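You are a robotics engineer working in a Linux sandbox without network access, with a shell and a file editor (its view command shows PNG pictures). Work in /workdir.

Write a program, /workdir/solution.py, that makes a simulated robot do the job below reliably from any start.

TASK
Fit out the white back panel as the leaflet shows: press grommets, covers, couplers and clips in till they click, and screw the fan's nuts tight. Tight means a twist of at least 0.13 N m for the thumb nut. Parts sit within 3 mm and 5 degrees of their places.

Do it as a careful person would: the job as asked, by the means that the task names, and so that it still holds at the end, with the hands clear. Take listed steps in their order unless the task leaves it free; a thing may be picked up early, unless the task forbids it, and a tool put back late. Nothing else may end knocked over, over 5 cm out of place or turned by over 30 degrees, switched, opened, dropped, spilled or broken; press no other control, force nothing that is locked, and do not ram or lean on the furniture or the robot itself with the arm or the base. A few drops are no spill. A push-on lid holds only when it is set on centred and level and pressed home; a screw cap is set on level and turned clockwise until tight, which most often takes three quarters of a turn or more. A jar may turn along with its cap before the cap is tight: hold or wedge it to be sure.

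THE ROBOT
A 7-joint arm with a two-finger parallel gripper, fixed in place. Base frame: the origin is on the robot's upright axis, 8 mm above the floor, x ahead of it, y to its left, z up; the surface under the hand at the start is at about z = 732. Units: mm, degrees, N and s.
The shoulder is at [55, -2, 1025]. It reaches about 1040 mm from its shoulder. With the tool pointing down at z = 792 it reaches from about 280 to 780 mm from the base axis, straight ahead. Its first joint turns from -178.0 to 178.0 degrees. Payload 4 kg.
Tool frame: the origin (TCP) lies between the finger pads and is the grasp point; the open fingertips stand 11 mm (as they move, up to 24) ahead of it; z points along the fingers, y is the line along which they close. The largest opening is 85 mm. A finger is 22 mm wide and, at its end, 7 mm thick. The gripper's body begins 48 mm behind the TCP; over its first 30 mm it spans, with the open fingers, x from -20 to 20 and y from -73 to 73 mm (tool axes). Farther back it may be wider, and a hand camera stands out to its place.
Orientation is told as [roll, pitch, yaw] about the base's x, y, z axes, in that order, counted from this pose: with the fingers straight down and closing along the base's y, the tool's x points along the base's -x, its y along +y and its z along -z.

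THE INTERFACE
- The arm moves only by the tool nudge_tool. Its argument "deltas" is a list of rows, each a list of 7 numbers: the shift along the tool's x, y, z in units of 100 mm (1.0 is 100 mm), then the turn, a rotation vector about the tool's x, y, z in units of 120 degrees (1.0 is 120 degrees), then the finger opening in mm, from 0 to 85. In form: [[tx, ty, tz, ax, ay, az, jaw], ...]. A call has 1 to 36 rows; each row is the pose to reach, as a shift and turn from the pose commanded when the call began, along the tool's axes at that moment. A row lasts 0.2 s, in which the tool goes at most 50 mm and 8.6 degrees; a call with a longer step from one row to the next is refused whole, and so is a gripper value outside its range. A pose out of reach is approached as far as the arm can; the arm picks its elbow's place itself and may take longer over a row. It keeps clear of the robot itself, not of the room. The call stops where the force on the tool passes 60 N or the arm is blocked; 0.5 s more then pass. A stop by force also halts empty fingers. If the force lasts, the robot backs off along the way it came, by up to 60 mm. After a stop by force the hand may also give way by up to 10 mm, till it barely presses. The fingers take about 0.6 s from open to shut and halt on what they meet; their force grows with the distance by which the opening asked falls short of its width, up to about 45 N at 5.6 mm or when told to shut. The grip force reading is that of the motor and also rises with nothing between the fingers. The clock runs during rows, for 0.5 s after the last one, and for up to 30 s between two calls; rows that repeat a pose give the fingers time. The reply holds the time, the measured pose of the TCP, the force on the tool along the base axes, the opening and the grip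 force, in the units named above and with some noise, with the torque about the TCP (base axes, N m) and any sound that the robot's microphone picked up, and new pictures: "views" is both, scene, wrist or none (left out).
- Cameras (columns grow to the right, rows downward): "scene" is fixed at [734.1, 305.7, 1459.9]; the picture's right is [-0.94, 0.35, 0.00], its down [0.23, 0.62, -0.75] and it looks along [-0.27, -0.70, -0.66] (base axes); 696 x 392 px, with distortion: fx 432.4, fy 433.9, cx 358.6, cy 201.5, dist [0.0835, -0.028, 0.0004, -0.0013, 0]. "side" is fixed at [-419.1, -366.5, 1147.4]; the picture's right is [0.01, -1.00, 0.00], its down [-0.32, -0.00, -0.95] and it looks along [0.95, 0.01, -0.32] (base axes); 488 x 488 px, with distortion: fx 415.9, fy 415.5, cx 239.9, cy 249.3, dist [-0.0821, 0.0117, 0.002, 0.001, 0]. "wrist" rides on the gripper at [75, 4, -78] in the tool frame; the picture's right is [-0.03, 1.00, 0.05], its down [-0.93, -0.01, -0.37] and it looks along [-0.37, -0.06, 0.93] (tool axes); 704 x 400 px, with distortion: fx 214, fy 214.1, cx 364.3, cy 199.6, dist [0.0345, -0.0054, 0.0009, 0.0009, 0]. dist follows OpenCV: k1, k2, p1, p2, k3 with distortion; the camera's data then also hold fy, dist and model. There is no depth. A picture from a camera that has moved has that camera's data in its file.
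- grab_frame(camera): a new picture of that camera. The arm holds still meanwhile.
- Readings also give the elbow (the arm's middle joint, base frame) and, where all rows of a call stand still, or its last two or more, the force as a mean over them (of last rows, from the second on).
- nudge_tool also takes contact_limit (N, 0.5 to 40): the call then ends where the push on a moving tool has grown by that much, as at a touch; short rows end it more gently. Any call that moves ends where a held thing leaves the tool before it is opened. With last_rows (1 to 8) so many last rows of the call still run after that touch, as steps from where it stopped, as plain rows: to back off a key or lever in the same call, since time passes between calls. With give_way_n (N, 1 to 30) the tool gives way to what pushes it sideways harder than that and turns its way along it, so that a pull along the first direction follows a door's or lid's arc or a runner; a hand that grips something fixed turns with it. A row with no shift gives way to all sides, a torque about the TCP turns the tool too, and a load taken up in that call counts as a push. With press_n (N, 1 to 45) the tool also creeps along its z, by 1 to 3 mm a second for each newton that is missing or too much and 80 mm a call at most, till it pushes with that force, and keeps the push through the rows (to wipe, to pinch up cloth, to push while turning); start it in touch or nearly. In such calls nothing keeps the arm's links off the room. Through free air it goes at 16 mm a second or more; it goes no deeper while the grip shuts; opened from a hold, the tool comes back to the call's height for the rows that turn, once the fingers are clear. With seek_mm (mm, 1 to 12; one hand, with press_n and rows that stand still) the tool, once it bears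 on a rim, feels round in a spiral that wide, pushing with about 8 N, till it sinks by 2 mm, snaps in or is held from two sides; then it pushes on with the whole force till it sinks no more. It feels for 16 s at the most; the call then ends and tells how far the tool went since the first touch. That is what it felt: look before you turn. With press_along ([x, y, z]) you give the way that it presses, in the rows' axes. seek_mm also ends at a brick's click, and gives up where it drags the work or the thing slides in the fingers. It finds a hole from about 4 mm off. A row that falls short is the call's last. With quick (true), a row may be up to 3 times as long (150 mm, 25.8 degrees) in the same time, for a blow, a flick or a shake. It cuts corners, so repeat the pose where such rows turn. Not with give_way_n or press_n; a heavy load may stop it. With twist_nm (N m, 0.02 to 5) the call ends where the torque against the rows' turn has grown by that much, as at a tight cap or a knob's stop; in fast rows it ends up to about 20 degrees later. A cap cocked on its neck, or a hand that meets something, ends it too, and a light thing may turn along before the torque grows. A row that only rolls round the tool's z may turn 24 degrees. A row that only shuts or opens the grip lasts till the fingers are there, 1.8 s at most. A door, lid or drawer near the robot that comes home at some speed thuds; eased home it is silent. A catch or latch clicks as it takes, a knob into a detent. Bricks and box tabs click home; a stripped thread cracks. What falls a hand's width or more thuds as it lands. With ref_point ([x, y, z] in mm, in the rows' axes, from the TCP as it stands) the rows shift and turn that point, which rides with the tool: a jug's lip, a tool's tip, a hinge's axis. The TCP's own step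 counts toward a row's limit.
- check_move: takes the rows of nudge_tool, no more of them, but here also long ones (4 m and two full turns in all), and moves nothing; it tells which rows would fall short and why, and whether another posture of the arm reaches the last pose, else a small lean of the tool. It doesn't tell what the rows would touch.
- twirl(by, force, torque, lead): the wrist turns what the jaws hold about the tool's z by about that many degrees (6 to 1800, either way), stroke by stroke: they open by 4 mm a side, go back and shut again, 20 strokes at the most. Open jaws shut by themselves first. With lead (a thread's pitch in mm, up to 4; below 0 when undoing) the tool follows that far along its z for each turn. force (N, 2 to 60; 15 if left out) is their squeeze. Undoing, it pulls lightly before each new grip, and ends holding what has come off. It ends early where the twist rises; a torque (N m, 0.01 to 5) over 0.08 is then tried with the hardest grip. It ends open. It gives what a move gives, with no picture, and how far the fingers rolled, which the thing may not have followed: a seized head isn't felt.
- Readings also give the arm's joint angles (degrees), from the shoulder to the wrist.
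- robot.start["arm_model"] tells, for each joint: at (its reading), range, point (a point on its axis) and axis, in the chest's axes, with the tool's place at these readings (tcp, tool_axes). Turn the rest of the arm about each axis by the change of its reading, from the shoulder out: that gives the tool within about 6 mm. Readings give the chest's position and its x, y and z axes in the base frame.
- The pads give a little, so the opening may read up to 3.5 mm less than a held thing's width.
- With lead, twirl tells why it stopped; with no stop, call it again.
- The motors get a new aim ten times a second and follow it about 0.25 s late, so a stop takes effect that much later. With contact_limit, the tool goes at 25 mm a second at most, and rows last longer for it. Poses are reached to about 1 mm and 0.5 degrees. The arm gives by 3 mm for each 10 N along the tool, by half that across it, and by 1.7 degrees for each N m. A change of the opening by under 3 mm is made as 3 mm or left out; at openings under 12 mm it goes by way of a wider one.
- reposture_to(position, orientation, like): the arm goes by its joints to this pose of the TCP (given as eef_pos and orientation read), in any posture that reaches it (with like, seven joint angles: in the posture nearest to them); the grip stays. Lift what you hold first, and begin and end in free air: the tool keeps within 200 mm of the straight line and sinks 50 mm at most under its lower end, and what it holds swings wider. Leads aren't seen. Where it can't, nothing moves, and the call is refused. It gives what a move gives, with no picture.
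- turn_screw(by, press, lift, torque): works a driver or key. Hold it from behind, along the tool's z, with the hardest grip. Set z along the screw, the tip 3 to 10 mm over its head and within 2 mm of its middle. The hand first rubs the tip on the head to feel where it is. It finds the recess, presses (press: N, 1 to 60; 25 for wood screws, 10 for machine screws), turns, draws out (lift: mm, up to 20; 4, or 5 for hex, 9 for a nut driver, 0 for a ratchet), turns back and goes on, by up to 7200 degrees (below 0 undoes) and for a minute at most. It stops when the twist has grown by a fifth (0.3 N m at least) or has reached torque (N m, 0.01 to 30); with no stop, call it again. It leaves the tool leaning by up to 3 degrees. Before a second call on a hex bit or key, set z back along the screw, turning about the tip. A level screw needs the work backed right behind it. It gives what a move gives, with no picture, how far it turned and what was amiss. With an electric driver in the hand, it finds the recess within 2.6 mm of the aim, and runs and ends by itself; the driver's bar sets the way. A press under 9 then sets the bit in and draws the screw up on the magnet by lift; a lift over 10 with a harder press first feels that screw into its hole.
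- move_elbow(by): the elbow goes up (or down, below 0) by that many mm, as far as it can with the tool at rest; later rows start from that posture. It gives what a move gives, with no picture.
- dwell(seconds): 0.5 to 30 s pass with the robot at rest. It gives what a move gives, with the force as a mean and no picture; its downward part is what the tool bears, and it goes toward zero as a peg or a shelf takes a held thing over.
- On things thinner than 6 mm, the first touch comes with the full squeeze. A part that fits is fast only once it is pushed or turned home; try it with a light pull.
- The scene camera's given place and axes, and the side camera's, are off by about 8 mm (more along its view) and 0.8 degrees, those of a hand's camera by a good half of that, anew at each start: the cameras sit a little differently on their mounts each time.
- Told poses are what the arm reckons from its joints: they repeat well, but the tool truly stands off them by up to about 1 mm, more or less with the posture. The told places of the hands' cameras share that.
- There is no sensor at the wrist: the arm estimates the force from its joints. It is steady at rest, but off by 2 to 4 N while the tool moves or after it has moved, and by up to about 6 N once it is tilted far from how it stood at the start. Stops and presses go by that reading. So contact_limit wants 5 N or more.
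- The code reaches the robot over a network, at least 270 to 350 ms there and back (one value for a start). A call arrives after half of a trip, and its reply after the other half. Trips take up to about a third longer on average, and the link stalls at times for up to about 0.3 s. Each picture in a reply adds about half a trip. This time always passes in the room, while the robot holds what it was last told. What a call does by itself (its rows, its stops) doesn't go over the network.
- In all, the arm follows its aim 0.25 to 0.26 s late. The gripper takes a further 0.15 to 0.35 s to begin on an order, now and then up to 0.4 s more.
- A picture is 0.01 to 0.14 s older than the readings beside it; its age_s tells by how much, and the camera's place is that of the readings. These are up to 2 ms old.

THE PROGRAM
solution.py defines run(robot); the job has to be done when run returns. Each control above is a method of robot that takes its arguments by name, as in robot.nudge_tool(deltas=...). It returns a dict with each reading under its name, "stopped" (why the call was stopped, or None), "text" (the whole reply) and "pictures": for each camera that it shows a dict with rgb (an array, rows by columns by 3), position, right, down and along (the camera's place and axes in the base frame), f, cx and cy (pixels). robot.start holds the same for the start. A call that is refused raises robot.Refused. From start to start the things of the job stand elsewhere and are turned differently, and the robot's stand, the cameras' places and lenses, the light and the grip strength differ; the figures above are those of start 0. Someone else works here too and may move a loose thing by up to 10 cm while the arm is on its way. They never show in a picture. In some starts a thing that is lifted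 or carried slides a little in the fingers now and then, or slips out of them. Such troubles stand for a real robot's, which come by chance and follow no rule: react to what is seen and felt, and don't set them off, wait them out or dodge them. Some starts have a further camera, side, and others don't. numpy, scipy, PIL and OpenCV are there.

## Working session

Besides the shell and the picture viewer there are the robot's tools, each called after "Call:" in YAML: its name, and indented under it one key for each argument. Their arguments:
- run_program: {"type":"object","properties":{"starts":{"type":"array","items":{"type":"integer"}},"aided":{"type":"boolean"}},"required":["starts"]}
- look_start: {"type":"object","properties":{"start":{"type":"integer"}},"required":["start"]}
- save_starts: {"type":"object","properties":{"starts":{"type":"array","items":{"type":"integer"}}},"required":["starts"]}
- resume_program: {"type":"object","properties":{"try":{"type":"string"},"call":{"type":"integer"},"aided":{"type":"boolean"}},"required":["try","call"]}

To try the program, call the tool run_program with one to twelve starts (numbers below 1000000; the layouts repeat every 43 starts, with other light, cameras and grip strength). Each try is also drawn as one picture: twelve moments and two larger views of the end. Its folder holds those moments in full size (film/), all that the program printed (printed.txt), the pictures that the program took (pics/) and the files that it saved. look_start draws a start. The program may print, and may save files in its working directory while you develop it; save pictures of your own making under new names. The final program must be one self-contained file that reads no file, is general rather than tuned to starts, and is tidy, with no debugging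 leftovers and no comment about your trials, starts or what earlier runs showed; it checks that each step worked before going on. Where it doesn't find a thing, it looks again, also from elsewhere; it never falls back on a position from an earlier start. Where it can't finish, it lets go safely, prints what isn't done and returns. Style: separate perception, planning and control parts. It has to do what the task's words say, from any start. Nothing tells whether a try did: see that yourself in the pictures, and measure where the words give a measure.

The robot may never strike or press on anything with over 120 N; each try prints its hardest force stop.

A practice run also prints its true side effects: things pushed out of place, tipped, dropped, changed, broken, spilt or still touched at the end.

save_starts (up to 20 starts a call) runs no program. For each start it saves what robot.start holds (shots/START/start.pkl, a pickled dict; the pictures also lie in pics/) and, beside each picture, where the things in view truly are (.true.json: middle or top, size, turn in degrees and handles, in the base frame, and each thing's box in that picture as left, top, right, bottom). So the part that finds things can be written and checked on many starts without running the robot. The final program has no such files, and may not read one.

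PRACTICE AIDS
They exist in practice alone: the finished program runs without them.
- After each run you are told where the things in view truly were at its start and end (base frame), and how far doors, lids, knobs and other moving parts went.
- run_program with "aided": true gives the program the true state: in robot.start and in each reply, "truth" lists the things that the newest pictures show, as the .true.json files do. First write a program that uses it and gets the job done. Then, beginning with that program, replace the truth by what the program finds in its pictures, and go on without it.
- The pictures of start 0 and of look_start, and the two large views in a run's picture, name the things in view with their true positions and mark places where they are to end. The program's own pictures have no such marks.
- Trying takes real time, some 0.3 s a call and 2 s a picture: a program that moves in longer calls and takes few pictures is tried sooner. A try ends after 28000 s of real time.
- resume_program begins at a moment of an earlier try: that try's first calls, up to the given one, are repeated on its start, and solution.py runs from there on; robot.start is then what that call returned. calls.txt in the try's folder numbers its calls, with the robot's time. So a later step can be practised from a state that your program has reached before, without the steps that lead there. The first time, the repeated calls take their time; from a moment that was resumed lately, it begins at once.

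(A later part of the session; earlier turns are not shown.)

```bash
cd /workdir && cat src/q_job.py src/z_run.py
```

```text
# ======================================================================================
# Control 3: fitting the parts
# ======================================================================================

TRIES = 9
SNAP_ZONE = 2.8
SEATED = 1.4
PRESS_FORCES = (20, 32, 45)
HARDEST_PRESS = 54.0
NUT_BORE = 6.4
NUT_PITCH = 0.7
NUT_TORQUE = 0.22


class Fitter(Surveyor):
    def __init__(self, arm):
        super().__init__(arm)
        self.hold = None
        self.snaps = 0

    # ---- taking and releasing ----

    def straddle(self, part, hold, at):
        """Bring the open fingers down on both sides of a part. Returns its pose as seen on the way."""
        arm, shape = self.arm, part.kind.shape
        arm.jaw = hold.width + PLAY
        tips = apply(hold.tool(at), fingers(round(arm.jaw)).hull)[:, 2].min()
        above = apply(at, shape.hull)[:, 2].max() - tips + 2.5
        self.travel(backed_off(hold.tool(at), above + 10))
        view = arm.look()
        if not self.review([view], at[:3, 3]):
            raise Setback("something has been moved")
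        seen, share = fit_shape([view], shape, at, (1, 1, 0.3, 0, 0, 0), self.scene.solids(part))
        log("  straddle", local(self, at), "yaw/lean %.0f %.0f" % yaw_and_lean(hold.tool(at)), "hover", share, seen[:3, 3] - at[:3, 3], arm.reply["joint angles"])
        if share > SURE and tilt_of(at) < 10:
            at = seen
        tool = hold.tool(at)
        arm.trim(backed_off(tool, above), 0.5)
        if arm.touch(tool, 8) and arm.pose[2, 3] - tool[2, 3] > 2:
            raise Setback("the fingers met something")
        return at

    def pick(self, part, hold):
        arm = self.arm
        at = self.straddle(part, hold, part.pose)
        arm.grip(0)
        log("  shut", arm.gap, hold.width, (inverse(arm.pose) @ at)[:3, 3] - hold.in_tool[:3, 3], arm.force)
        if arm.gap < 4:
            part.misgrips.append(apply(at, part.kind.shape.middle))
            raise Setback("the fingers shut on nothing")
        if abs(arm.gap - hold.width) > 2.5 and not hold.rough:
            raise Setback("the fingers did not shut on it squarely")
        x, _, z = (inverse(arm.pose) @ at)[:3, 3]
        self.hold = Hold(pose((x, hold.in_tool[1, 3], z), hold.in_tool[:3, :3]), arm.gap, rough=hold.rough)
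        arm.move(backed_off(arm.pose, max(part.kind.peg, part.entry * self.scene.entered(part, at)) + 3), step=3, rest=0)
        self.check_hold()
        self.snaps = arm.snaps

    def check_hold(self):
        if self.arm.gap < (3 if self.hold.rough else self.hold.width - 3):
            raise Setback("it left the fingers")

    def let_go(self, part):
        arm = self.arm
        arm.ease()
        part.pose, self.hold = arm.pose @ self.hold.in_tool, None
        arm.grip(arm.gap + PLAY)
        tips = apply(arm.pose, fingers(round(arm.gap)).hull)[:, 2].min()
        arm.move(backed_off(arm.pose, max(apply(part.pose, part.kind.shape.hull)[:, 2].max() - tips, 0) + 8), step=5)

    def set_down(self, part, put):
        """Put the part down by touch: at put, or straight below the hand if that is None."""
        if put is not None:
            self.travel(raised(self.hold.tool(put), 22 if self.hold.rough else 10), part, self.hold)
        self.arm.touch(raised(self.arm.pose, -80), 6)
        log("  set down", local(self, self.arm.pose @ self.hold.in_tool), self.arm.gap, self.arm.force)
        self.let_go(part)
        part.lose(part.pose)

    # ---- putting a part in ----

    def line_up(self, part, put):
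        """Over the part's place, look at how it sits in the fingers and at the panel.
        Returns its goal as it is seen from there."""
        arm, kind = self.arm, part.kind
        for _ in range(3):
            self.travel(raised(self.hold.tool(put), part.entry + 8), part, self.hold)
            self.check_hold()
            view, before = arm.look(), self.hold.in_tool
            in_tool, share = find_in_hand(view, kind, arm.pose, before)
            log("  inhand", share, in_tool[:3, 3] - before[:3, 3], turn_of(in_tool[:3, :3] @ before[:3, :3].T), arm.reply["joint angles"])
            if share < SURE - 0.13:
                raise Setback("it has turned in the fingers")
            tipped = norm(turn_of(inverse(before) @ in_tool)) > 3
            self.hold = Hold(pose(in_tool[:3, 3], (in_tool if tipped else before)[:3, :3]), self.hold.width)
            if self.plan.stance_cost(raised(self.hold.tool(put), 3), self.hold.width, self.scene.obstacles(part)) == np.inf:
                raise Setback("it can't be put in as it is held")
            if not tipped:
                break
        screens = [*self.scene.others(part), (kind.shape, arm.pose @ self.hold.in_tool)]
        panel, share = fit_panel(view, self.scene.panel, (4, 2, 1.5), (3, 3, 1, 0.2, 0.2, 1), screens)
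        seen = panel @ inverse(self.scene.panel) @ put
        log("  panel", share, (inverse(put) @ seen)[:3, 3], turn_of(inverse(put) @ seen))
        if share < 0.5:
            raise Setback("the panel is not seen where it was")
        return flat(*seen[:3, 3], yaw_of(seen))

    def lower(self, part, tool):
        """Lower the part into its hole or over its studs, feeling round where it catches.
        tool is the pose at which it would be seated. Returns how far over that it comes to rest."""
        arm = self.arm
        rest = SNAP_ZONE if part.kind.peg else part.entry - NUT_BORE + 1.2 if part.kind.name == "nut" else SEATED
        arm.move(raised(tool, part.entry + 6.5), rest=0)
        arm.trim(raised(tool, part.entry + 2.5))
        for _ in range(3):
            self.check_hold()
            arm.touch(raised(tool, -1))
            caught = arm.pose[2, 3] - tool[2, 3]
            log("  touch h=%.1f" % caught, arm.pose[:2, 3] - tool[:2, 3], arm.force)
            self.check_hold()
            if caught < rest:
                break
            arm.press(9, rows=3, seek_mm=2.5)
            arm.ease()
            log("  seek h=%.1f" % (arm.pose[2, 3] - tool[2, 3]), arm.pose[:2, 3] - tool[:2, 3], arm.force)
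            if not rest < arm.pose[2, 3] - tool[2, 3] < caught - 1.5:
                break
            tool = pose((*(arm.pose[:2, 3] - tool[:2, 3]), 0)) @ tool
        self.check_hold()
        return arm.pose[2, 3] - tool[2, 3]

    def insert(self, part, put):
        """Bring the held part into its place and let go of it. Returns that place as it was seen."""
        for _ in range(3):
            seen = self.line_up(part, put)
            height = self.lower(part, self.hold.tool(seen))
            if height < min(part.entry - 3.5, 7) or self.arm.snaps > self.snaps:
                self.let_go(part)
                part.pose = raised(seen, min(max(height, 0), part.entry - 3.5))
                return seen
            self.arm.move(raised(self.arm.pose, part.entry + 8 - height), step=4)
        raise Setback("it does not go in")

    # ---- fastening ----

    def rest_on(self, part, put):
        """Set the fingertips on a part in its place. Returns the tool's pose for the part being fully seated."""
        arm = self.arm
        tool, arm.jaw = self.plan.press_stance(part, put)
        if tool is None:
            raise Setback("the fingertips can't be set on it")
        self.travel(raised(tool, 14))
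        arm.touch(raised(tool, -4))
        log("  rest h=%.1f" % (arm.pose[2, 3] - tool[2, 3]), arm.gap, "lean %.0f" % yaw_and_lean(tool)[1], arm.pose[:2, 3] - tool[:2, 3], arm.force)
        if arm.pose[2, 3] - tool[2, 3] < -3:
            raise Setback("it is not in its place")
        return tool

    def press_home(self, part, put):
        """Press a part down with the fingertips: one with a peg until it clicks, another until it lies flat."""
        arm = self.arm
        tool = self.rest_on(part, put)
        limit = SNAP_ZONE if part.kind.peg else SEATED
        if arm.pose[2, 3] - tool[2, 3] > limit:
            arm.press(10)
            arm.ease()
            if arm.pose[2, 3] - tool[2, 3] > limit:
                raise Setback("it is stuck above its seat")
        if part.kind.peg:
            for force in PRESS_FORCES:
                if arm.snaps == self.snaps:
                    arm.press(force, rows=10)
                    log("  press", force, "h=%.1f" % (arm.pose[2, 3] - tool[2, 3]), arm.pose[:2, 3] - tool[:2, 3], arm.force, arm.gap, arm.reply.get("heard"), arm.reply["stopped"])
            if arm.snaps == self.snaps:
                arm.bear_down(HARDEST_PRESS)
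            arm.ease()
            log("  eased h=%.1f" % (arm.pose[2, 3] - tool[2, 3]), arm.force)
            if arm.snaps == self.snaps:
                raise Setback("it does not click")
        arm.move(raised(arm.pose, 12), step=5)

    def tighten(self, part, put):
        """Turn a nut down its stud until it is tight, and feel that it has come down on the guard."""
        arm = self.arm
        hold, at = self.plan.twirl_stance(part, raised(put, np.clip(part.pose[2, 3] - put[2, 3], 0, 4)))
        if at is None:
            raise Setback("the fingers can't get round it")
        at = self.straddle(part, hold, at)
        arm.grip(0)
        if abs(arm.gap - hold.width) > 2.5:
            raise Setback("the fingers did not shut on it")
        arm.press(5, rows=5)
        for _ in range(5):
            ending = arm.twirl(by=1800, force=15, torque=NUT_TORQUE, lead=NUT_PITCH)
            log("  twirl h=%.1f" % (arm.pose[2, 3] - hold.tool(put)[2, 3]), arm.pose[:2, 3] - hold.tool(at)[:2, 3], {k: arm.reply.get(k) for k in ("stopped", "fingers rolled", "heard", "torque", "joint angles")})
            if ending:
                break
        arm.move(raised(arm.pose, 22), step=5)
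        if "torque asked for" not in ending:
            raise Setback("it does not get tight")
        arm.straighten(self.plan.perch)
        tool = self.rest_on(part, put)
        if arm.pose[2, 3] - tool[2, 3] > SEATED + 0.4:
            raise Setback("it has jammed above the guard")
        arm.move(raised(arm.pose, 12), step=5)

    # ---- the whole job ----

    def still_holding(self):
        """Give the fingers time to come to rest, and tell whether the part is still between them."""
        self.arm.grip(self.arm.jaw)
        return self.hold is not None and self.arm.gap > 3

    def recover(self, part):
        """After a setback: put down what is still held, free the hand and count the part as lost."""
        arm = self.arm
        if self.still_holding():
            self.hold.rough = True
            try:
                self.set_down(part, self.plan.aside(part, self.hold, (arm.pose @ self.hold.in_tool)[:3, :3]))
            except Setback:
                if self.still_holding():
                    self.set_down(part, None)
        if self.hold is not None:
            part.pose, self.hold = arm.pose @ self.hold.in_tool, None
        elif arm.jaw == 0 and arm.gap > 3:
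            arm.grip(arm.gap + PLAY)
        if part.pose is not None:
            part.lose(part.pose)
        arm.move(backed_off(arm.pose, 45), step=8)

    def fit(self, part):
        """Bring a part into its place and fasten it, beginning anew from wherever a setback leaves it."""
        redo = False
        for _ in range(TRIES):
            try:
                self.locate(part)
                put = self.scene.goal(part) @ nearest_alike(part.kind, np.eye(4), inverse(self.scene.goal(part)) @ part.pose)
                if redo or not self.scene.entered(part, part.pose):
                    redo = False
                    move = self.plan.transfer(part)
                    if move is None:
                        raise Setback("no hold on it can be reached")
                    log("pick", part.name, "goal" if move.final else "stage tilt %.0f" % tilt_of(move.put), "rough" * move.hold.rough, "cost %.1f" % move.cost)
                    self.arm.straighten(self.plan.perch)
                    self.pick(part, move.hold)
                    if not move.final:
                        self.set_down(part, move.put)
                        continue
                    put = self.insert(part, move.put)
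                if part.kind.name == "nut":
                    self.tighten(part, put)
                else:
                    redo = True
                    self.press_home(part, put)
                part.pose, part.done = put, True
                return
            except Setback as setback:
                print(f"{part.name}: {setback}")
                log("SETBACK", part.name, str(setback)[:70], local(self, self.arm.pose), self.arm.gap, self.arm.reply["joint angles"])
                if part.missed:
                    return
                self.recover(part)

    def work(self):
        self.survey()
        for part in self.scene.parts:
            if all(other.done for other in self.scene.parts if other.name == part.base):
                self.fit(part)

    def leave(self):
        """Open the hand and take it well clear."""
        arm = self.arm
        if arm.gap > 3:
            arm.grip(arm.gap + PLAY)
        if self.plan is not None:
            arm.move(raised(arm.pose, max(0.0, self.plan.perch[2, 3] - 80 - arm.pose[2, 3])), step=20)
        arm.grip(85)


def run(robot):
    fitter = Fitter(Arm(robot))
    try:
        fitter.work()
    except Setback as setback:
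        print(f"Stopping: {setback}")
    fitter.leave()
    done = [part.name for part in fitter.scene.parts if part.done] if fitter.scene else []
    left = [name for name, *_ in STEPS if name not in done]
    print("Not done: " + ", ".join(left) if left else "All parts are fitted.")
```

```bash
cd /workdir && cat src/m_arm.py src/p_job.py
```

```text
# ======================================================================================
# Control 1: the arm
# ======================================================================================


class Setback(Exception):
    """A step did not work as meant; the part has to be looked at anew."""


class Arm:
    def __init__(self, robot):
        self.robot = robot
        self.jaw = 85.0
        self.snaps = 0
        self.seat = np.eye(4)
        self.note(robot.start)

    def note(self, reply):
        self.reply = reply
        self.pose = reading_pose(reply)
        self.gap = reply["finger_gap"]
        self.force = np.array(reply.get("mean force", reply["wrist_force"]), float)
        self.snaps += any(word in str(reply.get("heard", "")) for word in ("snap", "click"))
        return reply

    def call(self, control, **arguments):
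        try:
            return getattr(self.robot, control)(**arguments)
        except self.robot.Refused as refusal:
            raise Setback(f"{control} was refused: {refusal}") from refusal

    def look(self):
        view = View(self.call("grab_frame", camera="wrist")["pictures"]["wrist"])
        view.pose = view.told @ self.seat
        view.screens = [(fingers(round(self.gap)), self.pose), (PALM, self.pose)]
        return view

    def run(self, poses, **options):
        """Go through the poses, one a row. The rows count from the pose as it reads now."""
        back = inverse(self.pose)
        rows = [[*map(float, (back @ T)[:3, 3] / 100), *map(float, turn_of(back @ T) / 120), float(self.jaw)]
                for T in poses]
        return self.note(self.call("nudge_tool", deltas=rows, views="none", **options))

    def move(self, *goals, step=35.0, rest=2, **options):
        """Go through the goals along straight lines. Returns False if something stopped the arm."""
        poses = []
        for goal in goals:
            poses += line(poses[-1] if poses else self.pose, goal, step)
        poses += [poses[-1]] * rest
        while poses:
            count = 1
            while count < min(len(poses), 36) and norm(turn_of(inverse(self.pose) @ poses[count])) < 150:
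                count += 1
            if self.run(poses[:count], **options)["stopped"]:
                return False
            poses = poses[count:]
        return True

    def trim(self, goal, within=0.22):
        """Come to the goal exactly. Each pass comes in the same way, so the joints' drag repeats."""
        aside = turn((0, 0, bearing(goal[:3, 3]))) @ (0, 1.5, 0) + 4 * UP
        for _ in range(4):
            self.run([pose(aside) @ goal] * 2 + [pose(aside / 2) @ goal] + [goal] * 2)
            if norm(self.pose[:2, 3] - goal[:2, 3]) < within:
                break

    def touch(self, goal, limit=5.0):
        """Go slowly to the goal. Returns True if the tool met something on the way."""
        return not self.move(goal, step=1.5, rest=1, contact_limit=limit)

    def press(self, force, rows=8, **options):
        """Push straight down with that force."""
        down = [float(x) for x in self.pose[:3, :3].T @ -UP]
        self.run([self.pose] * rows, press_n=float(force), press_along=down, **options)

    def bear_down(self, force):
        """Push harder than press can, by aiming ever further below what the tool stands on, till something clicks."""
        depth, snaps = 12.0, self.snaps
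        for _ in range(6):
            stopped = self.run([raised(self.pose, -depth)] * 5)["stopped"]
            log("  bear %.1f" % depth, self.pose[:3, 3], self.force, stopped, self.reply.get("heard"))
            if stopped or self.snaps > snaps or not 8 < self.force[2] < force - 2:
                break
            depth *= min(1.4, force / self.force[2])

    def ease(self):
        """Take a push off, so that the tool stays where it is when the fingers open."""
        for _ in range(3):
            if self.force[2] > 4:
                self.press(1.0)

    def grip(self, jaw):
        self.jaw = float(np.clip(jaw, 0, 85))
        self.run([self.pose] * 3)

    def twirl(self, **arguments):
        """Turn what is between the fingers. Returns why that ended early, if it did."""
        reply = self.note(self.call("twirl", **arguments))
        self.jaw = self.gap
        return reply["stopped"] or ""

    def straighten(self, perch):
        """Bring the elbow back up. A wrist that has turned over is set right by way of the perch, in free air."""
        _, _, elbow, _, swivel, bend, _ = self.reply["joint angles"]
        if abs(swivel) > 75 or bend < 0:
            self.move(raised(self.pose, max(0.0, perch[2, 3] - self.pose[2, 3])))
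            angles = Rotation.from_matrix(perch[:3, :3] @ TOOL_DOWN).as_euler("xyz", degrees=True)
            self.note(self.call("reposture_to", position=perch[:3, 3].tolist(), orientation=angles.tolist(),
                                like=[float(bearing(perch[:3, 3])), 25, 0, 90, 0, 65, 0]))
        elif abs(elbow) > 20:
            self.note(self.call("move_elbow", by=200))


# ======================================================================================
# Control 2: getting to know the bench and where the parts are
# ======================================================================================

LOOKS = ((24, 0), (-4, -26), (-4, 26))
PANEL_STANCES = ((0, 90, -90, 0), (-20, 90, 0, -18), (-30, 90, 0, 18), (-10, 90, 0, 0), (0, 90, 90, 0))
HUNTING_SPOTS = tuple(product((-320, -110, 110, 320), (110, -20, -160)))


class Surveyor:
    def __init__(self, arm):
        self.arm = arm
        self.scene = self.plan = None
        self.references = []

    def panel_sightings(self):
        """Rough poses of the panel: first from the pictures at the start, then from looking round."""
        arm = self.arm
        views = [View(picture) for picture in arm.robot.start["pictures"].values()]
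        for heading in (-45, -90, 0, 45, 90, None):
            fits = [search_panel(view, (200, -100), 700, SEARCH_HEIGHT) for view in views]
            yield from (flat(*T[:3, 3], yaw_of(T)) for T, share in sorted(fits, key=lambda fit: -fit[1]) if share > 0.3)
            if heading is not None:
                goal = pose(apply(flat(*SHOULDER, heading), (460, 0, 40)), attitude(heading + 180, 18))
                arm.move(raised(arm.pose, goal[2, 3] - arm.pose[2, 3]), goal)
                views = [arm.look(), View(arm.call("grab_frame", camera="scene")["pictures"]["scene"])]

    def measure_panel(self, panel):
        """Look at the panel from several sides. Returns whether that gave its pose and the camera's seat."""
        arm = self.arm

        def over(y, z, yaw, lean):
            return pose(apply(panel, (0, y, z)), attitude(yaw_of(panel) + 270 + yaw, lean))

        arm.move(over(-30, 275, -90, 0), over(-30, 170, -90, 0))
        views = [arm.look()]
        T, share = search_panel(views[0], panel[:2, 3], 60, panel[2, 3])
        if share < 0.5:
            return False
        panel, sighted = flat(*T[:3, 3], yaw_of(T)), []
        for stance in PANEL_STANCES:
            arm.move(over(*stance))
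            views.append(arm.look())
            T, share = fit_panel(views[-1], panel, (20, 14, 9, 5, 3, 2, 1.5))
            if share > 0.7:
                sighted.append((views[-1], T))
        if len(sighted) < 4:
            return False
        seat, T, misfit = calibrate(*zip(*sighted))
        log("calib", len(sighted), seat[:3, 3], turn_of(seat), T[:3, 3], turn_of(T), misfit, views[0].focal)
        if misfit > 0.6:
            return False
        for view in views:
            view.pose = view.told @ seat
        arm.seat, self.references = seat, views
        self.scene = Scene(flat(*T[:3, 3], yaw_of(T)))
        self.plan = Planner(self.scene, inverse(arm.pose) @ views[-1].pose)
        return True

    def survey(self):
        """Find the panel, the leaflet and the parts on the trays."""
        if not any(self.measure_panel(panel) for panel in self.panel_sightings()):
            raise Setback("the panel can't be found")
        scene = self.scene
        foot = find_leaflet(self.references, scene)
        if foot is not None:
            scene.leaflet = scene.leaflet_at(*foot)
        tray_views = [[view for y in (25, -60) for view in self.examine(apply(tray, (0, y, 0)), 175, [(12, 0)])]
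                      for tray in scene.trays]
        find_on_trays(scene, tray_views)
        self.references += [view for views in tray_views for view in views]
        log("survey", foot, [part.name for part in scene.parts if part.pose is None])
        for view in self.references:
            view.screens += [(STUDS, scene.panel), *scene.others()]

    def travel(self, goal, part=None, hold=None):
        arm = self.arm
        way = self.plan.way(arm.pose, goal, arm.gap if hold else max(arm.gap, arm.jaw), part, hold)
        if not arm.move(*way, step=15 if hold else 35):
            raise Setback(arm.reply["stopped"])
        if norm(arm.pose[:3, 3] - goal[:3, 3]) > 6 or norm(turn_of(inverse(goal) @ arm.pose)) > 4:
            raise Setback("the arm fell short")

    def examine(self, point, distance, looks=LOOKS):
        """Pictures of a point from several sides."""
        views = []
        for look in looks:
            tool = self.plan.vantage(point, distance, *look)
            if tool is not None:
                self.arm.straighten(self.plan.perch)
                self.arm.jaw = 85.0
                self.travel(tool)
                views.append(self.arm.look())
        return views

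    def review(self, views, around):
        """Check the loose parts near a point against these views; those that aren't there count as lost.
        Returns whether all of them are there."""
        unchanged = True
        for part in self.scene.parts:
            if not part.done and part.pose is not None and norm(part.pose[:3, 3] - around) < 120:
                shape, screens = part.kind.shape, self.scene.solids(part)
                if sum(edges_in_view(view, shape, part.pose, screens) for view in views) > 60 * len(views):
                    share = fit_shape(views, shape, part.pose, upright_give(part.kind), screens)[1]
                    log("  review", part.name, len(views), share) if share < 0.55 else None
                    if share < GONE:
                        part.lose(part.pose)
                        unchanged = False
        return unchanged

    def confirm(self, part):
        """Take a close look at a part where it is thought to be; it counts as lost if it isn't there."""
        around, shape = part.pose[:3, 3], part.kind.shape
        views = self.examine(around, 145, LOOKS[1:])
        T, share = fit_shape(views, shape, part.pose, upright_give(part.kind), self.scene.solids(part))
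        log("confirm", part.name, local(self, T), share)
        if share > SURE:
            part.pose = T
        else:
            part.lose(part.pose)
        self.review(views, around)

    def hunt(self, part, references):
        """Look for a lost part, from where it was last known outward. Returns whether it was found."""
        scene = self.scene
        places = [apply(scene.panel, (*spot, 0))[:2] for spot in HUNTING_SPOTS]
        if part.lead is not None:
            places = sorted([part.lead[:2, 3], *places], key=lambda place: norm(place - part.lead[:2, 3]))
        for place in places:
            spot, distance = np.r_[place, scene.heights(place[None], scene.boards) + 8], 165
            for _ in range(3):
                views = self.examine(spot, distance)
                merit, T = search(views, references, scene, part, spot) if len(views) > 1 else (0.0, None)
                log("  hunt", part.name, local(self, pose(spot))[:3], len(views), merit, local(self, T) if merit > 0 else "")
                keep("hunt", self, views, name=part.name)
                if merit < 0.2:
                    break
                middle = apply(T, part.kind.shape.middle)
                if norm(middle - spot) < 45 and merit > (0.5 if distance > 150 else 0.33):
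                    part.pose = nearest_alike(part.kind, T, scene.goal(part) if part.lead is None else part.lead)
                    self.review(views, middle)
                    return True
                spot, distance = middle, 135
        return False

    def locate(self, part):
        """Make sure of where this part is, and of where any lost ones are, since they may be in the way."""
        if part.pose is not None:
            self.confirm(part)
        for lost in (part, *self.scene.parts):
            if lost.pose is None and (lost is part or not lost.missed):
                lost.missed = not (self.hunt(lost, self.references) or self.hunt(lost, []))
        if part.pose is None:
            raise Setback("it can't be found")
```

```bash
cd /workdir && cat src/a_geom.py src/b_view.py src/c_shapes.py src/d_things.py src/e_fit.py
```

```text
from functools import cached_property, lru_cache
from itertools import product

import cv2
import numpy as np
from scipy.optimize import least_squares
from scipy.spatial.transform import Rotation

# ======================================================================================
# Geometry: poses are 4 x 4 matrices, lengths mm, angles degrees
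# ======================================================================================

UP = np.array([0.0, 0.0, 1.0])
TOOL_DOWN = np.diag([-1.0, 1.0, -1.0])


def pose(position=(0, 0, 0), rotation=np.eye(3)):
    T = np.eye(4)
    T[:3, :3] = rotation
    T[:3, 3] = position
    return T


def turn(vector):
    return Rotation.from_rotvec(np.asarray(vector, float), degrees=True).as_matrix()


def turn_of(rotation):
    return Rotation.from_matrix(rotation[:3, :3]).as_rotvec(degrees=True)


def flat(x, y, z, yaw=0.0):
    return pose((x, y, z), turn((0, 0, yaw)))


def twist(six):
    return pose(six[:3], turn(six[3:6]))


def inverse(T):
    return pose(-T[:3, :3].T @ T[:3, 3], T[:3, :3].T)


def apply(T, points):
    return np.asarray(points, float) @ T[:3, :3].T + T[:3, 3]


def raised(T, by):
    return pose((0, 0, by)) @ T


def yaw_of(T):
    return np.degrees(np.arctan2(T[1, 0], T[0, 0]))


def tilt_of(T):
    return np.degrees(np.arccos(np.clip(T[2, 2], -1, 1)))


def wrap(angle, period=360.0):
    return (angle + period / 2) % period - period / 2


def norm(vector):
    return float(np.linalg.norm(vector))


def reading_pose(reply):
    angles = Rotation.from_euler("xyz", reply["orientation"], degrees=True)
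    return pose(reply["eef_pos"], angles.as_matrix() @ TOOL_DOWN)


# ======================================================================================
# Perception 1: pictures
# ======================================================================================


class View:
    """A picture with its lens and the pose of its camera in the base frame."""

    def __init__(self, picture):
        self.rgb = np.asarray(picture["rgb"])[..., :3].astype(np.float32)
        self.height, self.width = self.rgb.shape[:2]
        axes = np.column_stack([picture["right"], picture["down"], picture["along"]])
        self.told = pose(picture["position"], Rotation.from_matrix(axes).as_matrix())
        self.pose = self.told.copy()
        self.focal = np.array([picture["f"], picture.get("fy", picture["f"])], float)
        self.centre = np.array([picture["cx"], picture["cy"]], float)
        self.dist = np.zeros(5)
        given = np.asarray(picture.get("dist", []), float)[:5]
        self.dist[:len(given)] = given
        k1, k2, _, _, k3 = self.dist
        r2 = np.linspace(0, 9, 400)
        folds = 1 + 3 * k1 * r2 + 5 * k2 * r2 ** 2 + 7 * k3 * r2 ** 3 < 0.35
        self.widest = r2[np.argmax(folds)] if folds.any() else r2[-1]
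        self.screens = []

    @property
    def eye(self):
        return self.pose[:3, 3]

    @cached_property
    def tones(self):
        return np.log(cv2.GaussianBlur(self.rgb, (0, 0), 1.0) + 12)

    def pixels(self, local):
        """Pixels of points given in the camera's frame, and whether the lens covers them."""
        depth = np.maximum(local[..., 2], 1.0)
        x, y = local[..., 0] / depth, local[..., 1] / depth
        r2 = x * x + y * y
        covered = (local[..., 2] > 1.0) & (r2 < self.widest)
        r2 = np.minimum(r2, self.widest)
        k1, k2, p1, p2, k3 = self.dist
        gain = 1 + r2 * (k1 + r2 * (k2 + r2 * k3))
        u = x * gain + 2 * p1 * x * y + p2 * (r2 + 2 * x * x)
        v = y * gain + p1 * (r2 + 2 * y * y) + 2 * p2 * x * y
        return np.stack([u, v], -1) * self.focal + self.centre, covered

    def project(self, points):
        return self.pixels(apply(inverse(self.pose), points))

    def rays(self, uv):
        """The directions, in the base frame, in which these pixels look."""
        lens = np.array([[self.focal[0], 0, self.centre[0]], [0, self.focal[1], self.centre[1]], [0, 0, 1]])
        xy = cv2.undistortPoints(np.asarray(uv, float).reshape(-1, 1, 2), lens, self.dist)[:, 0]
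        return np.column_stack([xy, np.ones(len(xy))]) @ self.pose[:3, :3].T

    def shows(self, uv, margin=3):
        return ((uv[..., 0] > margin) & (uv[..., 0] < self.width - 1 - margin)
                & (uv[..., 1] > margin) & (uv[..., 1] < self.height - 1 - margin))

    def sample(self, uv, image=None):
        uv = np.asarray(uv, np.float32)
        grid = uv if uv.ndim == 3 else uv[None]
        out = cv2.remap(self.rgb if image is None else image, grid[..., 0], grid[..., 1],
                        cv2.INTER_CUBIC, borderMode=cv2.BORDER_REPLICATE)
        return out if uv.ndim == 3 else out[0]

    def plan(self, frame, xs, ys):
        """The picture as it would lie on the plane z = 0 of a frame, and where it is valid."""
        gx, gy = np.meshgrid(xs, ys)
        uv, covered = self.project(apply(frame, np.dstack([gx, gy, np.zeros_like(gx)])))
        return self.sample(uv), covered & self.shows(uv, 1)


# ======================================================================================
# Perception 2: shapes, made of upright cylinders and boxes with marks on their faces
# ======================================================================================

SPACING = 1.2


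def segment(start, end, spacing=SPACING):
    """Samples of a straight edge, as rows of point and direction."""
    start, end = np.asarray(start, float), np.asarray(end, float)
    length = norm(end - start)
    inset = min(0.9, 0.4 * length) / length
    along = np.linspace(inset, 1 - inset, max(2, int(length / spacing)))[:, None]
    return np.hstack([start + along * (end - start), np.tile((end - start) / length, (len(along), 1))])


def ring(diameter, z, at=(0, 0), spacing=SPACING):
    a = np.linspace(0, 2 * np.pi, max(16, int(np.pi * diameter / spacing)), endpoint=False)
    r = diameter / 2
    return np.column_stack([at[0] + r * np.cos(a), at[1] + r * np.sin(a), np.full(len(a), z),
                            -np.sin(a), np.cos(a), np.zeros(len(a))])


def corners(width, depth, z, at=(0, 0)):
    return np.array([[at[0] + i * width / 2, at[1] + j * depth / 2, z]
                     for i, j in ((-1, -1), (1, -1), (1, 1), (-1, 1))])


def oblong(width, depth, z, at=(0, 0), spacing=SPACING):
    c = corners(width, depth, z, at)
    return np.vstack([segment(c[i], c[(i + 1) % 4], spacing) for i in range(4)])


def slab_span(origins, steps, low, high):
    steps = np.where(np.abs(steps) < 1e-9, 1e-9, steps)
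    a, b = (low - origins) / steps, (high - origins) / steps
    return np.minimum(a, b), np.maximum(a, b)


def outside(excess):
    """Signed distance from how far points lie beyond a solid along each of its measures."""
    return np.linalg.norm(np.maximum(excess, 0), axis=1) + np.minimum(excess.max(1), 0)


class Box:
    def __init__(self, width, depth, low, high, at=(0, 0), spacing=SPACING):
        self.low = np.array([at[0] - width / 2, at[1] - depth / 2, low], float)
        self.high = np.array([at[0] + width / 2, at[1] + depth / 2, high], float)
        bottom, top = corners(width, depth, low, at), corners(width, depth, high, at)
        self.hull = np.vstack([bottom, top])
        self.rims = np.vstack([oblong(width, depth, low, at, spacing), oblong(width, depth, high, at, spacing)]
                              + [segment(a, b, spacing) for a, b in zip(bottom, top)])

    def edges(self, eye):
        return self.rims

    def span(self, origins, steps, halo):
        enter, leave = slab_span(origins, steps, self.low - halo, self.high + halo)
        return enter.max(1), leave.min(1)

    def distance(self, points):
        return outside(np.maximum(self.low - points, points - self.high))


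class Cylinder:
    def __init__(self, diameter, low, high, at=(0, 0), spacing=SPACING):
        self.radius, self.low, self.high, self.at = diameter / 2, low, high, np.array(at, float)
        self.rims = np.vstack([ring(diameter, z, at, spacing) for z in (low, high)])
        self.hull = np.vstack([ring(diameter, z, at, 5)[:, :3] for z in (low, high)])

    def edges(self, eye):
        toward = eye[:2] - self.at
        if norm(toward) <= self.radius:
            return self.rims
        middle, half = np.arctan2(toward[1], toward[0]), np.arccos(self.radius / norm(toward))
        feet = [self.at + self.radius * np.array([np.cos(a), np.sin(a)]) for a in (middle - half, middle + half)]
        return np.vstack([self.rims] + [segment((*foot, self.low), (*foot, self.high)) for foot in feet])

    def span(self, origins, steps, halo):
        enter, leave = slab_span(origins[:, 2], steps[:, 2], self.low - halo, self.high + halo)
        o, d = origins[:, :2] - self.at, steps[:, :2]
        a, b = (d * d).sum(1) + 1e-9, (o * d).sum(1)
        root = np.sqrt(np.maximum(b * b - a * ((o * o).sum(1) - (self.radius + halo) ** 2), 0))
        return np.maximum(enter, (-b - root) / a), np.minimum(leave, (-b + root) / a)

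    def distance(self, points):
        radial = np.hypot(*(points[:, :2] - self.at).T) - self.radius
        return outside(np.column_stack([radial, np.maximum(self.low - points[:, 2], points[:, 2] - self.high)]))


def extruded(profile, width):
    """Edges of an outline in y and z that is drawn out along x."""
    ends = [[(x, y, z) for y, z in profile] for x in (-width / 2, width / 2)]
    return np.vstack([segment(end[i - 1], end[i]) for end in ends for i in range(len(end))]
                     + [segment(a, b) for a, b in zip(*ends)])


class Shape:
    """fillers are solids that hide things but whose edges are given among the marks.
    halo: how far beyond its faces the shape is taken to hide other things."""

    def __init__(self, solids, marks=(), fillers=(), halo=0.6):
        self.edged, self.solids, self.halo = solids, [*solids, *fillers], halo
        self.marks = np.vstack(list(marks) + [np.zeros((0, 6))])
        self.hull = np.vstack([solid.hull for solid in self.solids])
        self.skin = np.vstack([self.hull] + [solid.rims[::2, :3] for solid in self.solids])
        self.middle = (self.hull.min(0) + self.hull.max(0)) / 2
        self.radius = np.linalg.norm(self.hull - self.middle, axis=1).max()

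    def distance(self, T, points):
        local = apply(inverse(T), points)
        return np.min([solid.distance(local) for solid in self.solids], axis=0)

    def entry(self, T, starts, ends, halo):
        """How far along each stretch it first meets this shape, standing at T; inf if not at all."""
        back = inverse(T)
        origins = apply(back, starts)
        steps = apply(back, ends) - origins
        spans = [solid.span(origins, steps, halo) for solid in self.solids]
        return np.min([np.where(np.maximum(a, 0) < np.minimum(b, 1), a, np.inf) for a, b in spans], axis=0)

    def edges(self, T, eye):
        """The edges that face the eye, as points and directions in the shape's frame."""
        local = apply(inverse(T), eye)
        samples = np.vstack([self.marks] + [solid.edges(local) for solid in self.edged])
        samples = samples[np.isinf(self.entry(T, apply(T, samples[:, :3]), eye, -0.05))]
        return samples[:, :3], samples[:, 3:]


def hidden(points, eye, screens, halo=0.0):
    """Which points the screens (shape, pose) hide from the eye."""
    mask = np.zeros(len(points), bool)
    rays = (points - eye) / np.linalg.norm(points - eye, axis=1, keepdims=True)
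    for shape, T in screens:
        offset = apply(T, shape.middle) - eye
        near = offset @ offset - (rays @ offset) ** 2 < (shape.radius + halo + 2) ** 2
        if near.any():
            mask[near] |= np.isfinite(shape.entry(T, points[near], eye, shape.halo + halo))
    return mask


def clearance(shape, T, obstacles, enough=15.0):
    """The least distance from a shape at T to the obstacles (shape, pose), counted up to enough."""
    least = enough
    skin, middle = apply(T, shape.skin), apply(T, shape.middle)[None]
    for other, place in obstacles:
        if least > -1 and other.distance(place, middle)[0] < shape.radius + least:
            least = min(least, other.distance(place, skin).min(), shape.distance(T, apply(place, other.hull)).min())
    return float(least)

# ======================================================================================
# The things of the job. A part's origin is the middle of the face on which it seats;
# the panel's is the middle of its top, with y away from the robot.
# ======================================================================================

PANEL_SIZE = (300.0, 150.0)
PANEL_HOLES = {
    "large grommet": ((-100, 28), (40.9,)), "small grommet": ((-20, 28), (30.9,)),
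    "fan": ((85, 25), (33.0,)), "aerial coupler": ((-115, -43), (16.9,)),
    "network coupler": ((-65, -43), (17.0, 21.0)), "video coupler": ((-12, -43), (27.0, 13.0)),
    "clip 1": ((35, -47), (7.0, 11.0)), "clip 2": ((80, -47), (7.0, 11.0)), "clip 3": ((125, -47), (7.0, 11.0)),
}
STUD_PLACES = ((65, 5), (105, 45))
STUD_TOP = 34.0
STUDS = Shape([Cylinder(4, 0, STUD_TOP, at) for at in STUD_PLACES])
TRAY_LEVEL = -12.0
BENCH_LEVEL = -28.0
TRAY_PLACES = ((285, -10), (-285, -10))
TRAY_SIZE = (170.0, 220.0)
TRAY = Shape([Box(*TRAY_SIZE, BENCH_LEVEL - TRAY_LEVEL, 0, spacing=4)], halo=-1)
CRADLE = Shape([Box(*PANEL_SIZE, -5, 0, spacing=4), Box(330, 180, BENCH_LEVEL, -5, spacing=4)], halo=-1)
BENCH = Shape([Box(3000, 3000, BENCH_LEVEL - 100, BENCH_LEVEL, spacing=1000)], halo=-1)
BENCH_AREA = ((-430, 490), (-265, 230))
ANYWHERE = Shape([Box(3000, 3000, BENCH_LEVEL, 14, spacing=1000)])
LEAFLET_SLOPE = 63.0
NEAREST_LEAFLET = 102.0
SQUARE = [(i, j) for i in (-20, 20) for j in (-20, 20)]
MESH = [(i * 8.5, j * 8.5) for i in (-1.5, -0.5, 0.5, 1.5) for j in (-1.5, -0.5, 0.5, 1.5)]
CLIP_PROFILE = [(side * y, z) for side in (1, -1)
                for y, z in [(11, 0), (11, 16), (3.2, 16), (3.2, 13), (6, 13), (6, 4)][::side]]


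class Kind:
    """size: the head across x and y; sides: the heights between which the fingers can hold it;
    period: the turn after which it looks the same (0 if round); bore: the opening in its middle."""

    def __init__(self, name, size, sides, period, shape, bore=0):
        self.name, self.size, self.sides, self.period, self.shape, self.bore = name, size, sides, period, shape, bore
        self.top = max(shape.hull[:, 2].max(), shape.marks[:, 2].max(initial=0))
        self.peg = -shape.hull[:, 2].min()
        self.symmetries = [flat(0, 0, 0, yaw) for yaw in np.arange(0, 360, period or 15)]


KINDS = {kind.name: kind for kind in (
    Kind("large grommet", (48, 48), (0, 8), 0,
         Shape([Cylinder(48, 0, 8), Cylinder(40, -11, 0)], [ring(32.6, 8), ring(32.6, -11)]), 32.6),
    Kind("small grommet", (38, 38), (0, 8), 0,
         Shape([Cylinder(38, 0, 8), Cylinder(30, -11, 0)], [ring(22.6, 8), ring(22.6, -11)]), 22.6),
    Kind("large cover", (44, 44), (0, 8), 0,
         Shape([Cylinder(44, 0, 8), Cylinder(32, -7, 0)], [ring(40, 10), ring(22, 10)], [Cylinder(40, 8, 10)])),
    Kind("small cover", (34, 34), (0, 8), 0,
         Shape([Cylinder(34, 0, 8), Cylinder(22, -7, 0)], [ring(30, 10), ring(16.4, 10)], [Cylinder(30, 8, 10)])),
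    Kind("aerial coupler", (22, 22), (0, 8), 0,
         Shape([Cylinder(21.6, 0, 8.5), Cylinder(10, 8.5, 16), Cylinder(16, -11, 0)])),
    Kind("network coupler", (21, 25), (0, 11), 180,
         Shape([Box(21, 25, 0, 11), Box(16, 20, -11, 0)], [oblong(11.5, 10.5, 11)])),
    Kind("video coupler", (31, 17), (0, 11), 180,
         Shape([Box(31, 17, 0, 11), Box(26, 12, -11, 0)], [oblong(15.5, 5.5, 11)])),
    Kind("clip", (14, 22), (0, 16), 180,
         Shape([Box(6, 10, -10, 0)], [extruded(CLIP_PROFILE, 14)],
               [Box(14, 22, 0, 4)] + [Box(14, 5, 3, 16, (0, y)) for y in (-8.5, 8.5)]
               + [Box(14, 7.8, 13, 16, (0, y)) for y in (-7.1, 7.1)])),
    Kind("fan", (50, 50), (0, 15), 90,
         Shape([Box(50, 50, 0, 15)], [ring(43, 15), ring(14, 15)] + [ring(5, z, at) for at in SQUARE for z in (0, 15)])),
    Kind("guard", (50, 50), (0, 9), 90,
         Shape([Box(50, 50, 0, 9)], [oblong(6.5, 6.5, z, at, 3) for at in MESH for z in (0, 9)]
               + [ring(5, z, at) for at in SQUARE for z in (0, 9)])),
    Kind("nut", (18, 18), (4, 13), 0,
         Shape([Cylinder(17.7, 4, 13), Cylinder(12, 0, 4)], [ring(4.4, 13), ring(4.4, 0)])),
)}

# The leaflet's steps in their order: part, kind, its place on the panel, and the part that it sits on.
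STEPS = (
    ("large grommet", "large grommet", (-100, 28, 0), None),
    ("small grommet", "small grommet", (-20, 28, 0), None),
    ("large cover", "large cover", (-100, 28, 8), "large grommet"),
    ("small cover", "small cover", (-20, 28, 8), "small grommet"),
    ("aerial coupler", "aerial coupler", (-115, -43, 0), None),
    ("network coupler", "network coupler", (-65, -43, 0), None),
    ("video coupler", "video coupler", (-12, -43, 0), None),
    ("clip 1", "clip", (35, -47, 0), None),
    ("clip 2", "clip", (80, -47, 0), None),
    ("clip 3", "clip", (125, -47, 0), None),
    ("fan", "fan", (85, 25, 0), None),
    ("guard", "guard", (85, 25, 15), "fan"),
    ("nut 1", "nut", (65, 5, 24), "guard"),
    ("nut 2", "nut", (105, 45, 24), "guard"),
)

# ======================================================================================
# Perception 3: fitting shapes to pictures
# ======================================================================================


def image_normals(view, points, directions):
    """Pixels of edge samples, their unit normals in the picture and whether they are in view."""
    uv, covered = view.project(points)
    along = view.project(points + 0.2 * directions)[0] - uv
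    normals = np.column_stack([along[:, 1], -along[:, 0]])
    normals /= np.linalg.norm(normals, axis=1, keepdims=True) + 1e-9
    return uv, normals, covered & view.shows(uv)


def find_edges(view, uv, normals, reach, signed=False):
    """Offset along each normal to the likeliest edge, and that edge's contrast.
    With signed, only edges that get darker along the normal count."""
    step = 0.25
    s = np.arange(-reach - 1.0, reach + 1.0 + step / 2, step)
    line = uv[:, None] + s[None, :, None] * normals[:, None]
    across = 0.8 * np.column_stack([-normals[:, 1], normals[:, 0]])[:, None]
    profile = (view.sample(line) + view.sample(line + across) + view.sample(line - across)) / 3
    change = profile[:, 6:] - profile[:, :-6]
    contrast = np.maximum(-change.mean(2), 0) if signed else np.sqrt((change ** 2).mean(2))
    before, here, after = contrast[:, :-2], contrast[:, 1:-1], contrast[:, 2:]
    s = s[4:-4]
    merit = np.where((here >= before) & (here > after), here * np.exp(-(s / reach) ** 2), 0)
    rows, best = np.arange(len(uv)), merit.argmax(1)
    a, b, c = before[rows, best], here[rows, best], after[rows, best]
    offset = s[best] + step * np.clip(0.5 * (a - c) / np.minimum(a - 2 * b + c, -1e-6), -1, 1)
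    return offset, np.where(merit[rows, best] > 0, b, 0)


class Match:
    """Edge samples of a model, tied to the edges found for them in one view."""

    def __init__(self, view, T, points, directions, reach, signed=False):
        uv, normals, seen = image_normals(view, apply(T, points), directions @ T[:3, :3].T)
        self.view, self.points, self.normals = view, points[seen], normals[seen]
        self.offset = self.contrast = np.zeros(0)
        if seen.any():
            self.offset, self.contrast = find_edges(view, uv[seen], self.normals, reach, signed)
        self.found = uv[seen] + self.offset[:, None] * self.normals
        least = 25.0 if signed else 3.0
        self.weight = np.clip((self.contrast - least) / (least + 9.0), 0, 1)

    def errors(self, in_camera):
        uv = self.view.pixels(apply(in_camera, self.points))[0]
        return ((uv - self.found) * self.normals).sum(1)


def solve_pose(matches, T, give, scale, anchor):
    """The pose that suits the matches best. give: how far it may depart from the anchor
    along and about the anchor's axes (0 holds it)."""
    give = np.asarray(give, float)
    free = give > 0
    change = inverse(anchor) @ T
    state = np.r_[change[:3, 3], turn_of(change)] * free
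    cameras = [inverse(match.view.pose) @ anchor for match in matches]
    weight = np.concatenate([match.weight for match in matches])

    def errors(x):
        moved = twist(x)
        return np.concatenate([match.errors(camera @ moved) for match, camera in zip(matches, cameras)])

    for _ in range(3):
        e = errors(state)
        slope = np.column_stack([(errors(state + 0.01 * axis) - e) / 0.01 for axis in np.eye(6)[free]])
        w = weight / (1 + (e / scale) ** 2)
        stiffness = 1 / give[free] ** 2
        state[free] -= np.linalg.solve((slope.T * w) @ slope + np.diag(stiffness),
                                       (slope.T * w) @ e + stiffness * state[free])
    return anchor @ twist(state)


def visible_edges(view, shape, T, screens):
    """The shape's edges that none of the screens (shape, pose) hides."""
    points, directions = shape.edges(T, view.eye)
    keep = ~hidden(apply(T, points), view.eye, [*screens, *view.screens])
    return points[keep], directions[keep]


def edges_in_view(view, shape, T, screens):
    uv, covered = view.project(apply(T, visible_edges(view, shape, T, screens)[0]))
    return int(np.sum(covered & view.shows(uv)))


def fit_shape(views, shape, T, give, screens, reaches=(3, 2, 1.5, 1.2)):
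    """Refine a shape's pose. Returns it and the share of its outline that the pictures bear out."""
    anchor = T
    for reach in (*reaches, None):
        matches = [Match(view, T, *visible_edges(view, shape, T, screens), reach or 1.5) for view in views]
        if sum(len(match.points) for match in matches) < 20:
            return T, 0.0
        if reach:
            T = solve_pose(matches, T, give, reach / 3, anchor)
    agree = np.concatenate([(np.abs(match.offset) < 0.8) * np.clip(match.contrast / 4 - 0.75, 0, 1)
                            for match in matches])
    return T, float(agree.mean())


def grain_field(rgb, valid, blur):
    """Edge direction (as doubled angle) times a saturating strength, for each pixel."""
    smooth = cv2.GaussianBlur(np.sqrt(np.maximum(rgb, 0) + 8), (0, 0), 0.7)
    gx, gy = (cv2.Sobel(smooth, cv2.CV_32F, i, j, ksize=3) / 8 for i, j in ((1, 0), (0, 1)))
    xx, yy, xy = (gx * gx).mean(2), (gy * gy).mean(2), (gx * gy).mean(2)
    field = np.dstack([xx - yy, 2 * xy]) / (xx + yy + 0.12 ** 2)[..., None]
    field[cv2.erode(valid.astype(np.uint8), np.ones((3, 3), np.uint8)) == 0] = 0
    return cv2.GaussianBlur(field, (0, 0), blur)


def peaks(score, count, apart):
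    score, found = score.copy(), []
    for _ in range(count):
        row, column = np.unravel_index(score.argmax(), score.shape)
        found.append((row, column, float(score[row, column])))
        score[max(row - apart, 0):row + apart + 1, max(column - apart, 0):column + apart + 1] = -9
    return found


def propose(view, kind, frame, half, taken, count):
    """Likely poses of an upright part that seats on the frame's plane, within half (x, y) of its origin
    and off the places that others (shape, pose) have taken."""
    cell = 0.75
    rim = int(np.hypot(*kind.size) / 2 / cell) + 2
    xs, ys = (np.arange(-int(h / cell) - rim, int(h / cell) + rim + 1) * cell for h in half)
    samples = np.vstack([kind.shape.marks] + [solid.rims for solid in kind.shape.edged])
    samples = samples[np.abs(samples[:, 5]) < 0.5]
    levels, counts = np.unique(samples[samples[:, 2] > 7.5, 2], return_counts=True)
    yaws = np.arange(0, kind.period, 5.0) if kind.period else [0.0]
    scores = 0
    for level in levels[counts > 0.15 * counts.sum()]:
        field = grain_field(*view.plan(frame @ flat(0, 0, level), xs, ys), blur=0.8)
        face = samples[samples[:, 2] == level]
        maps = []
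        for yaw in yaws:
            spot = np.round(face[:, :3] @ turn((0, 0, yaw)).T / cell).astype(int) + rim
            angle = 2 * (np.arctan2(face[:, 4], face[:, 3]) + np.radians(yaw + 90))
            stencil = np.zeros((2 * rim + 1, 2 * rim + 1, 2), np.float32)
            np.add.at(stencil, (spot[:, 1], spot[:, 0]), np.column_stack([np.cos(angle), np.sin(angle)]))
            maps.append(cv2.matchTemplate(field, stencil, cv2.TM_CCORR))
        scores = scores + np.array(maps)
    x, y = np.meshgrid(xs[rim:-rim], ys[rim:-rim])
    places = apply(frame, np.column_stack([x.ravel(), y.ravel(), np.full(x.size, 6.0)]))
    for shape, T in taken:
        scores[:, shape.distance(T, places).reshape(x.shape) < min(kind.size) / 2] = -9
    return [frame @ flat(x[row, column], y[row, column], 0, yaws[scores[:, row, column].argmax()])
            for row, column, _ in peaks(scores.max(0), count, int(4 / cell))]
```

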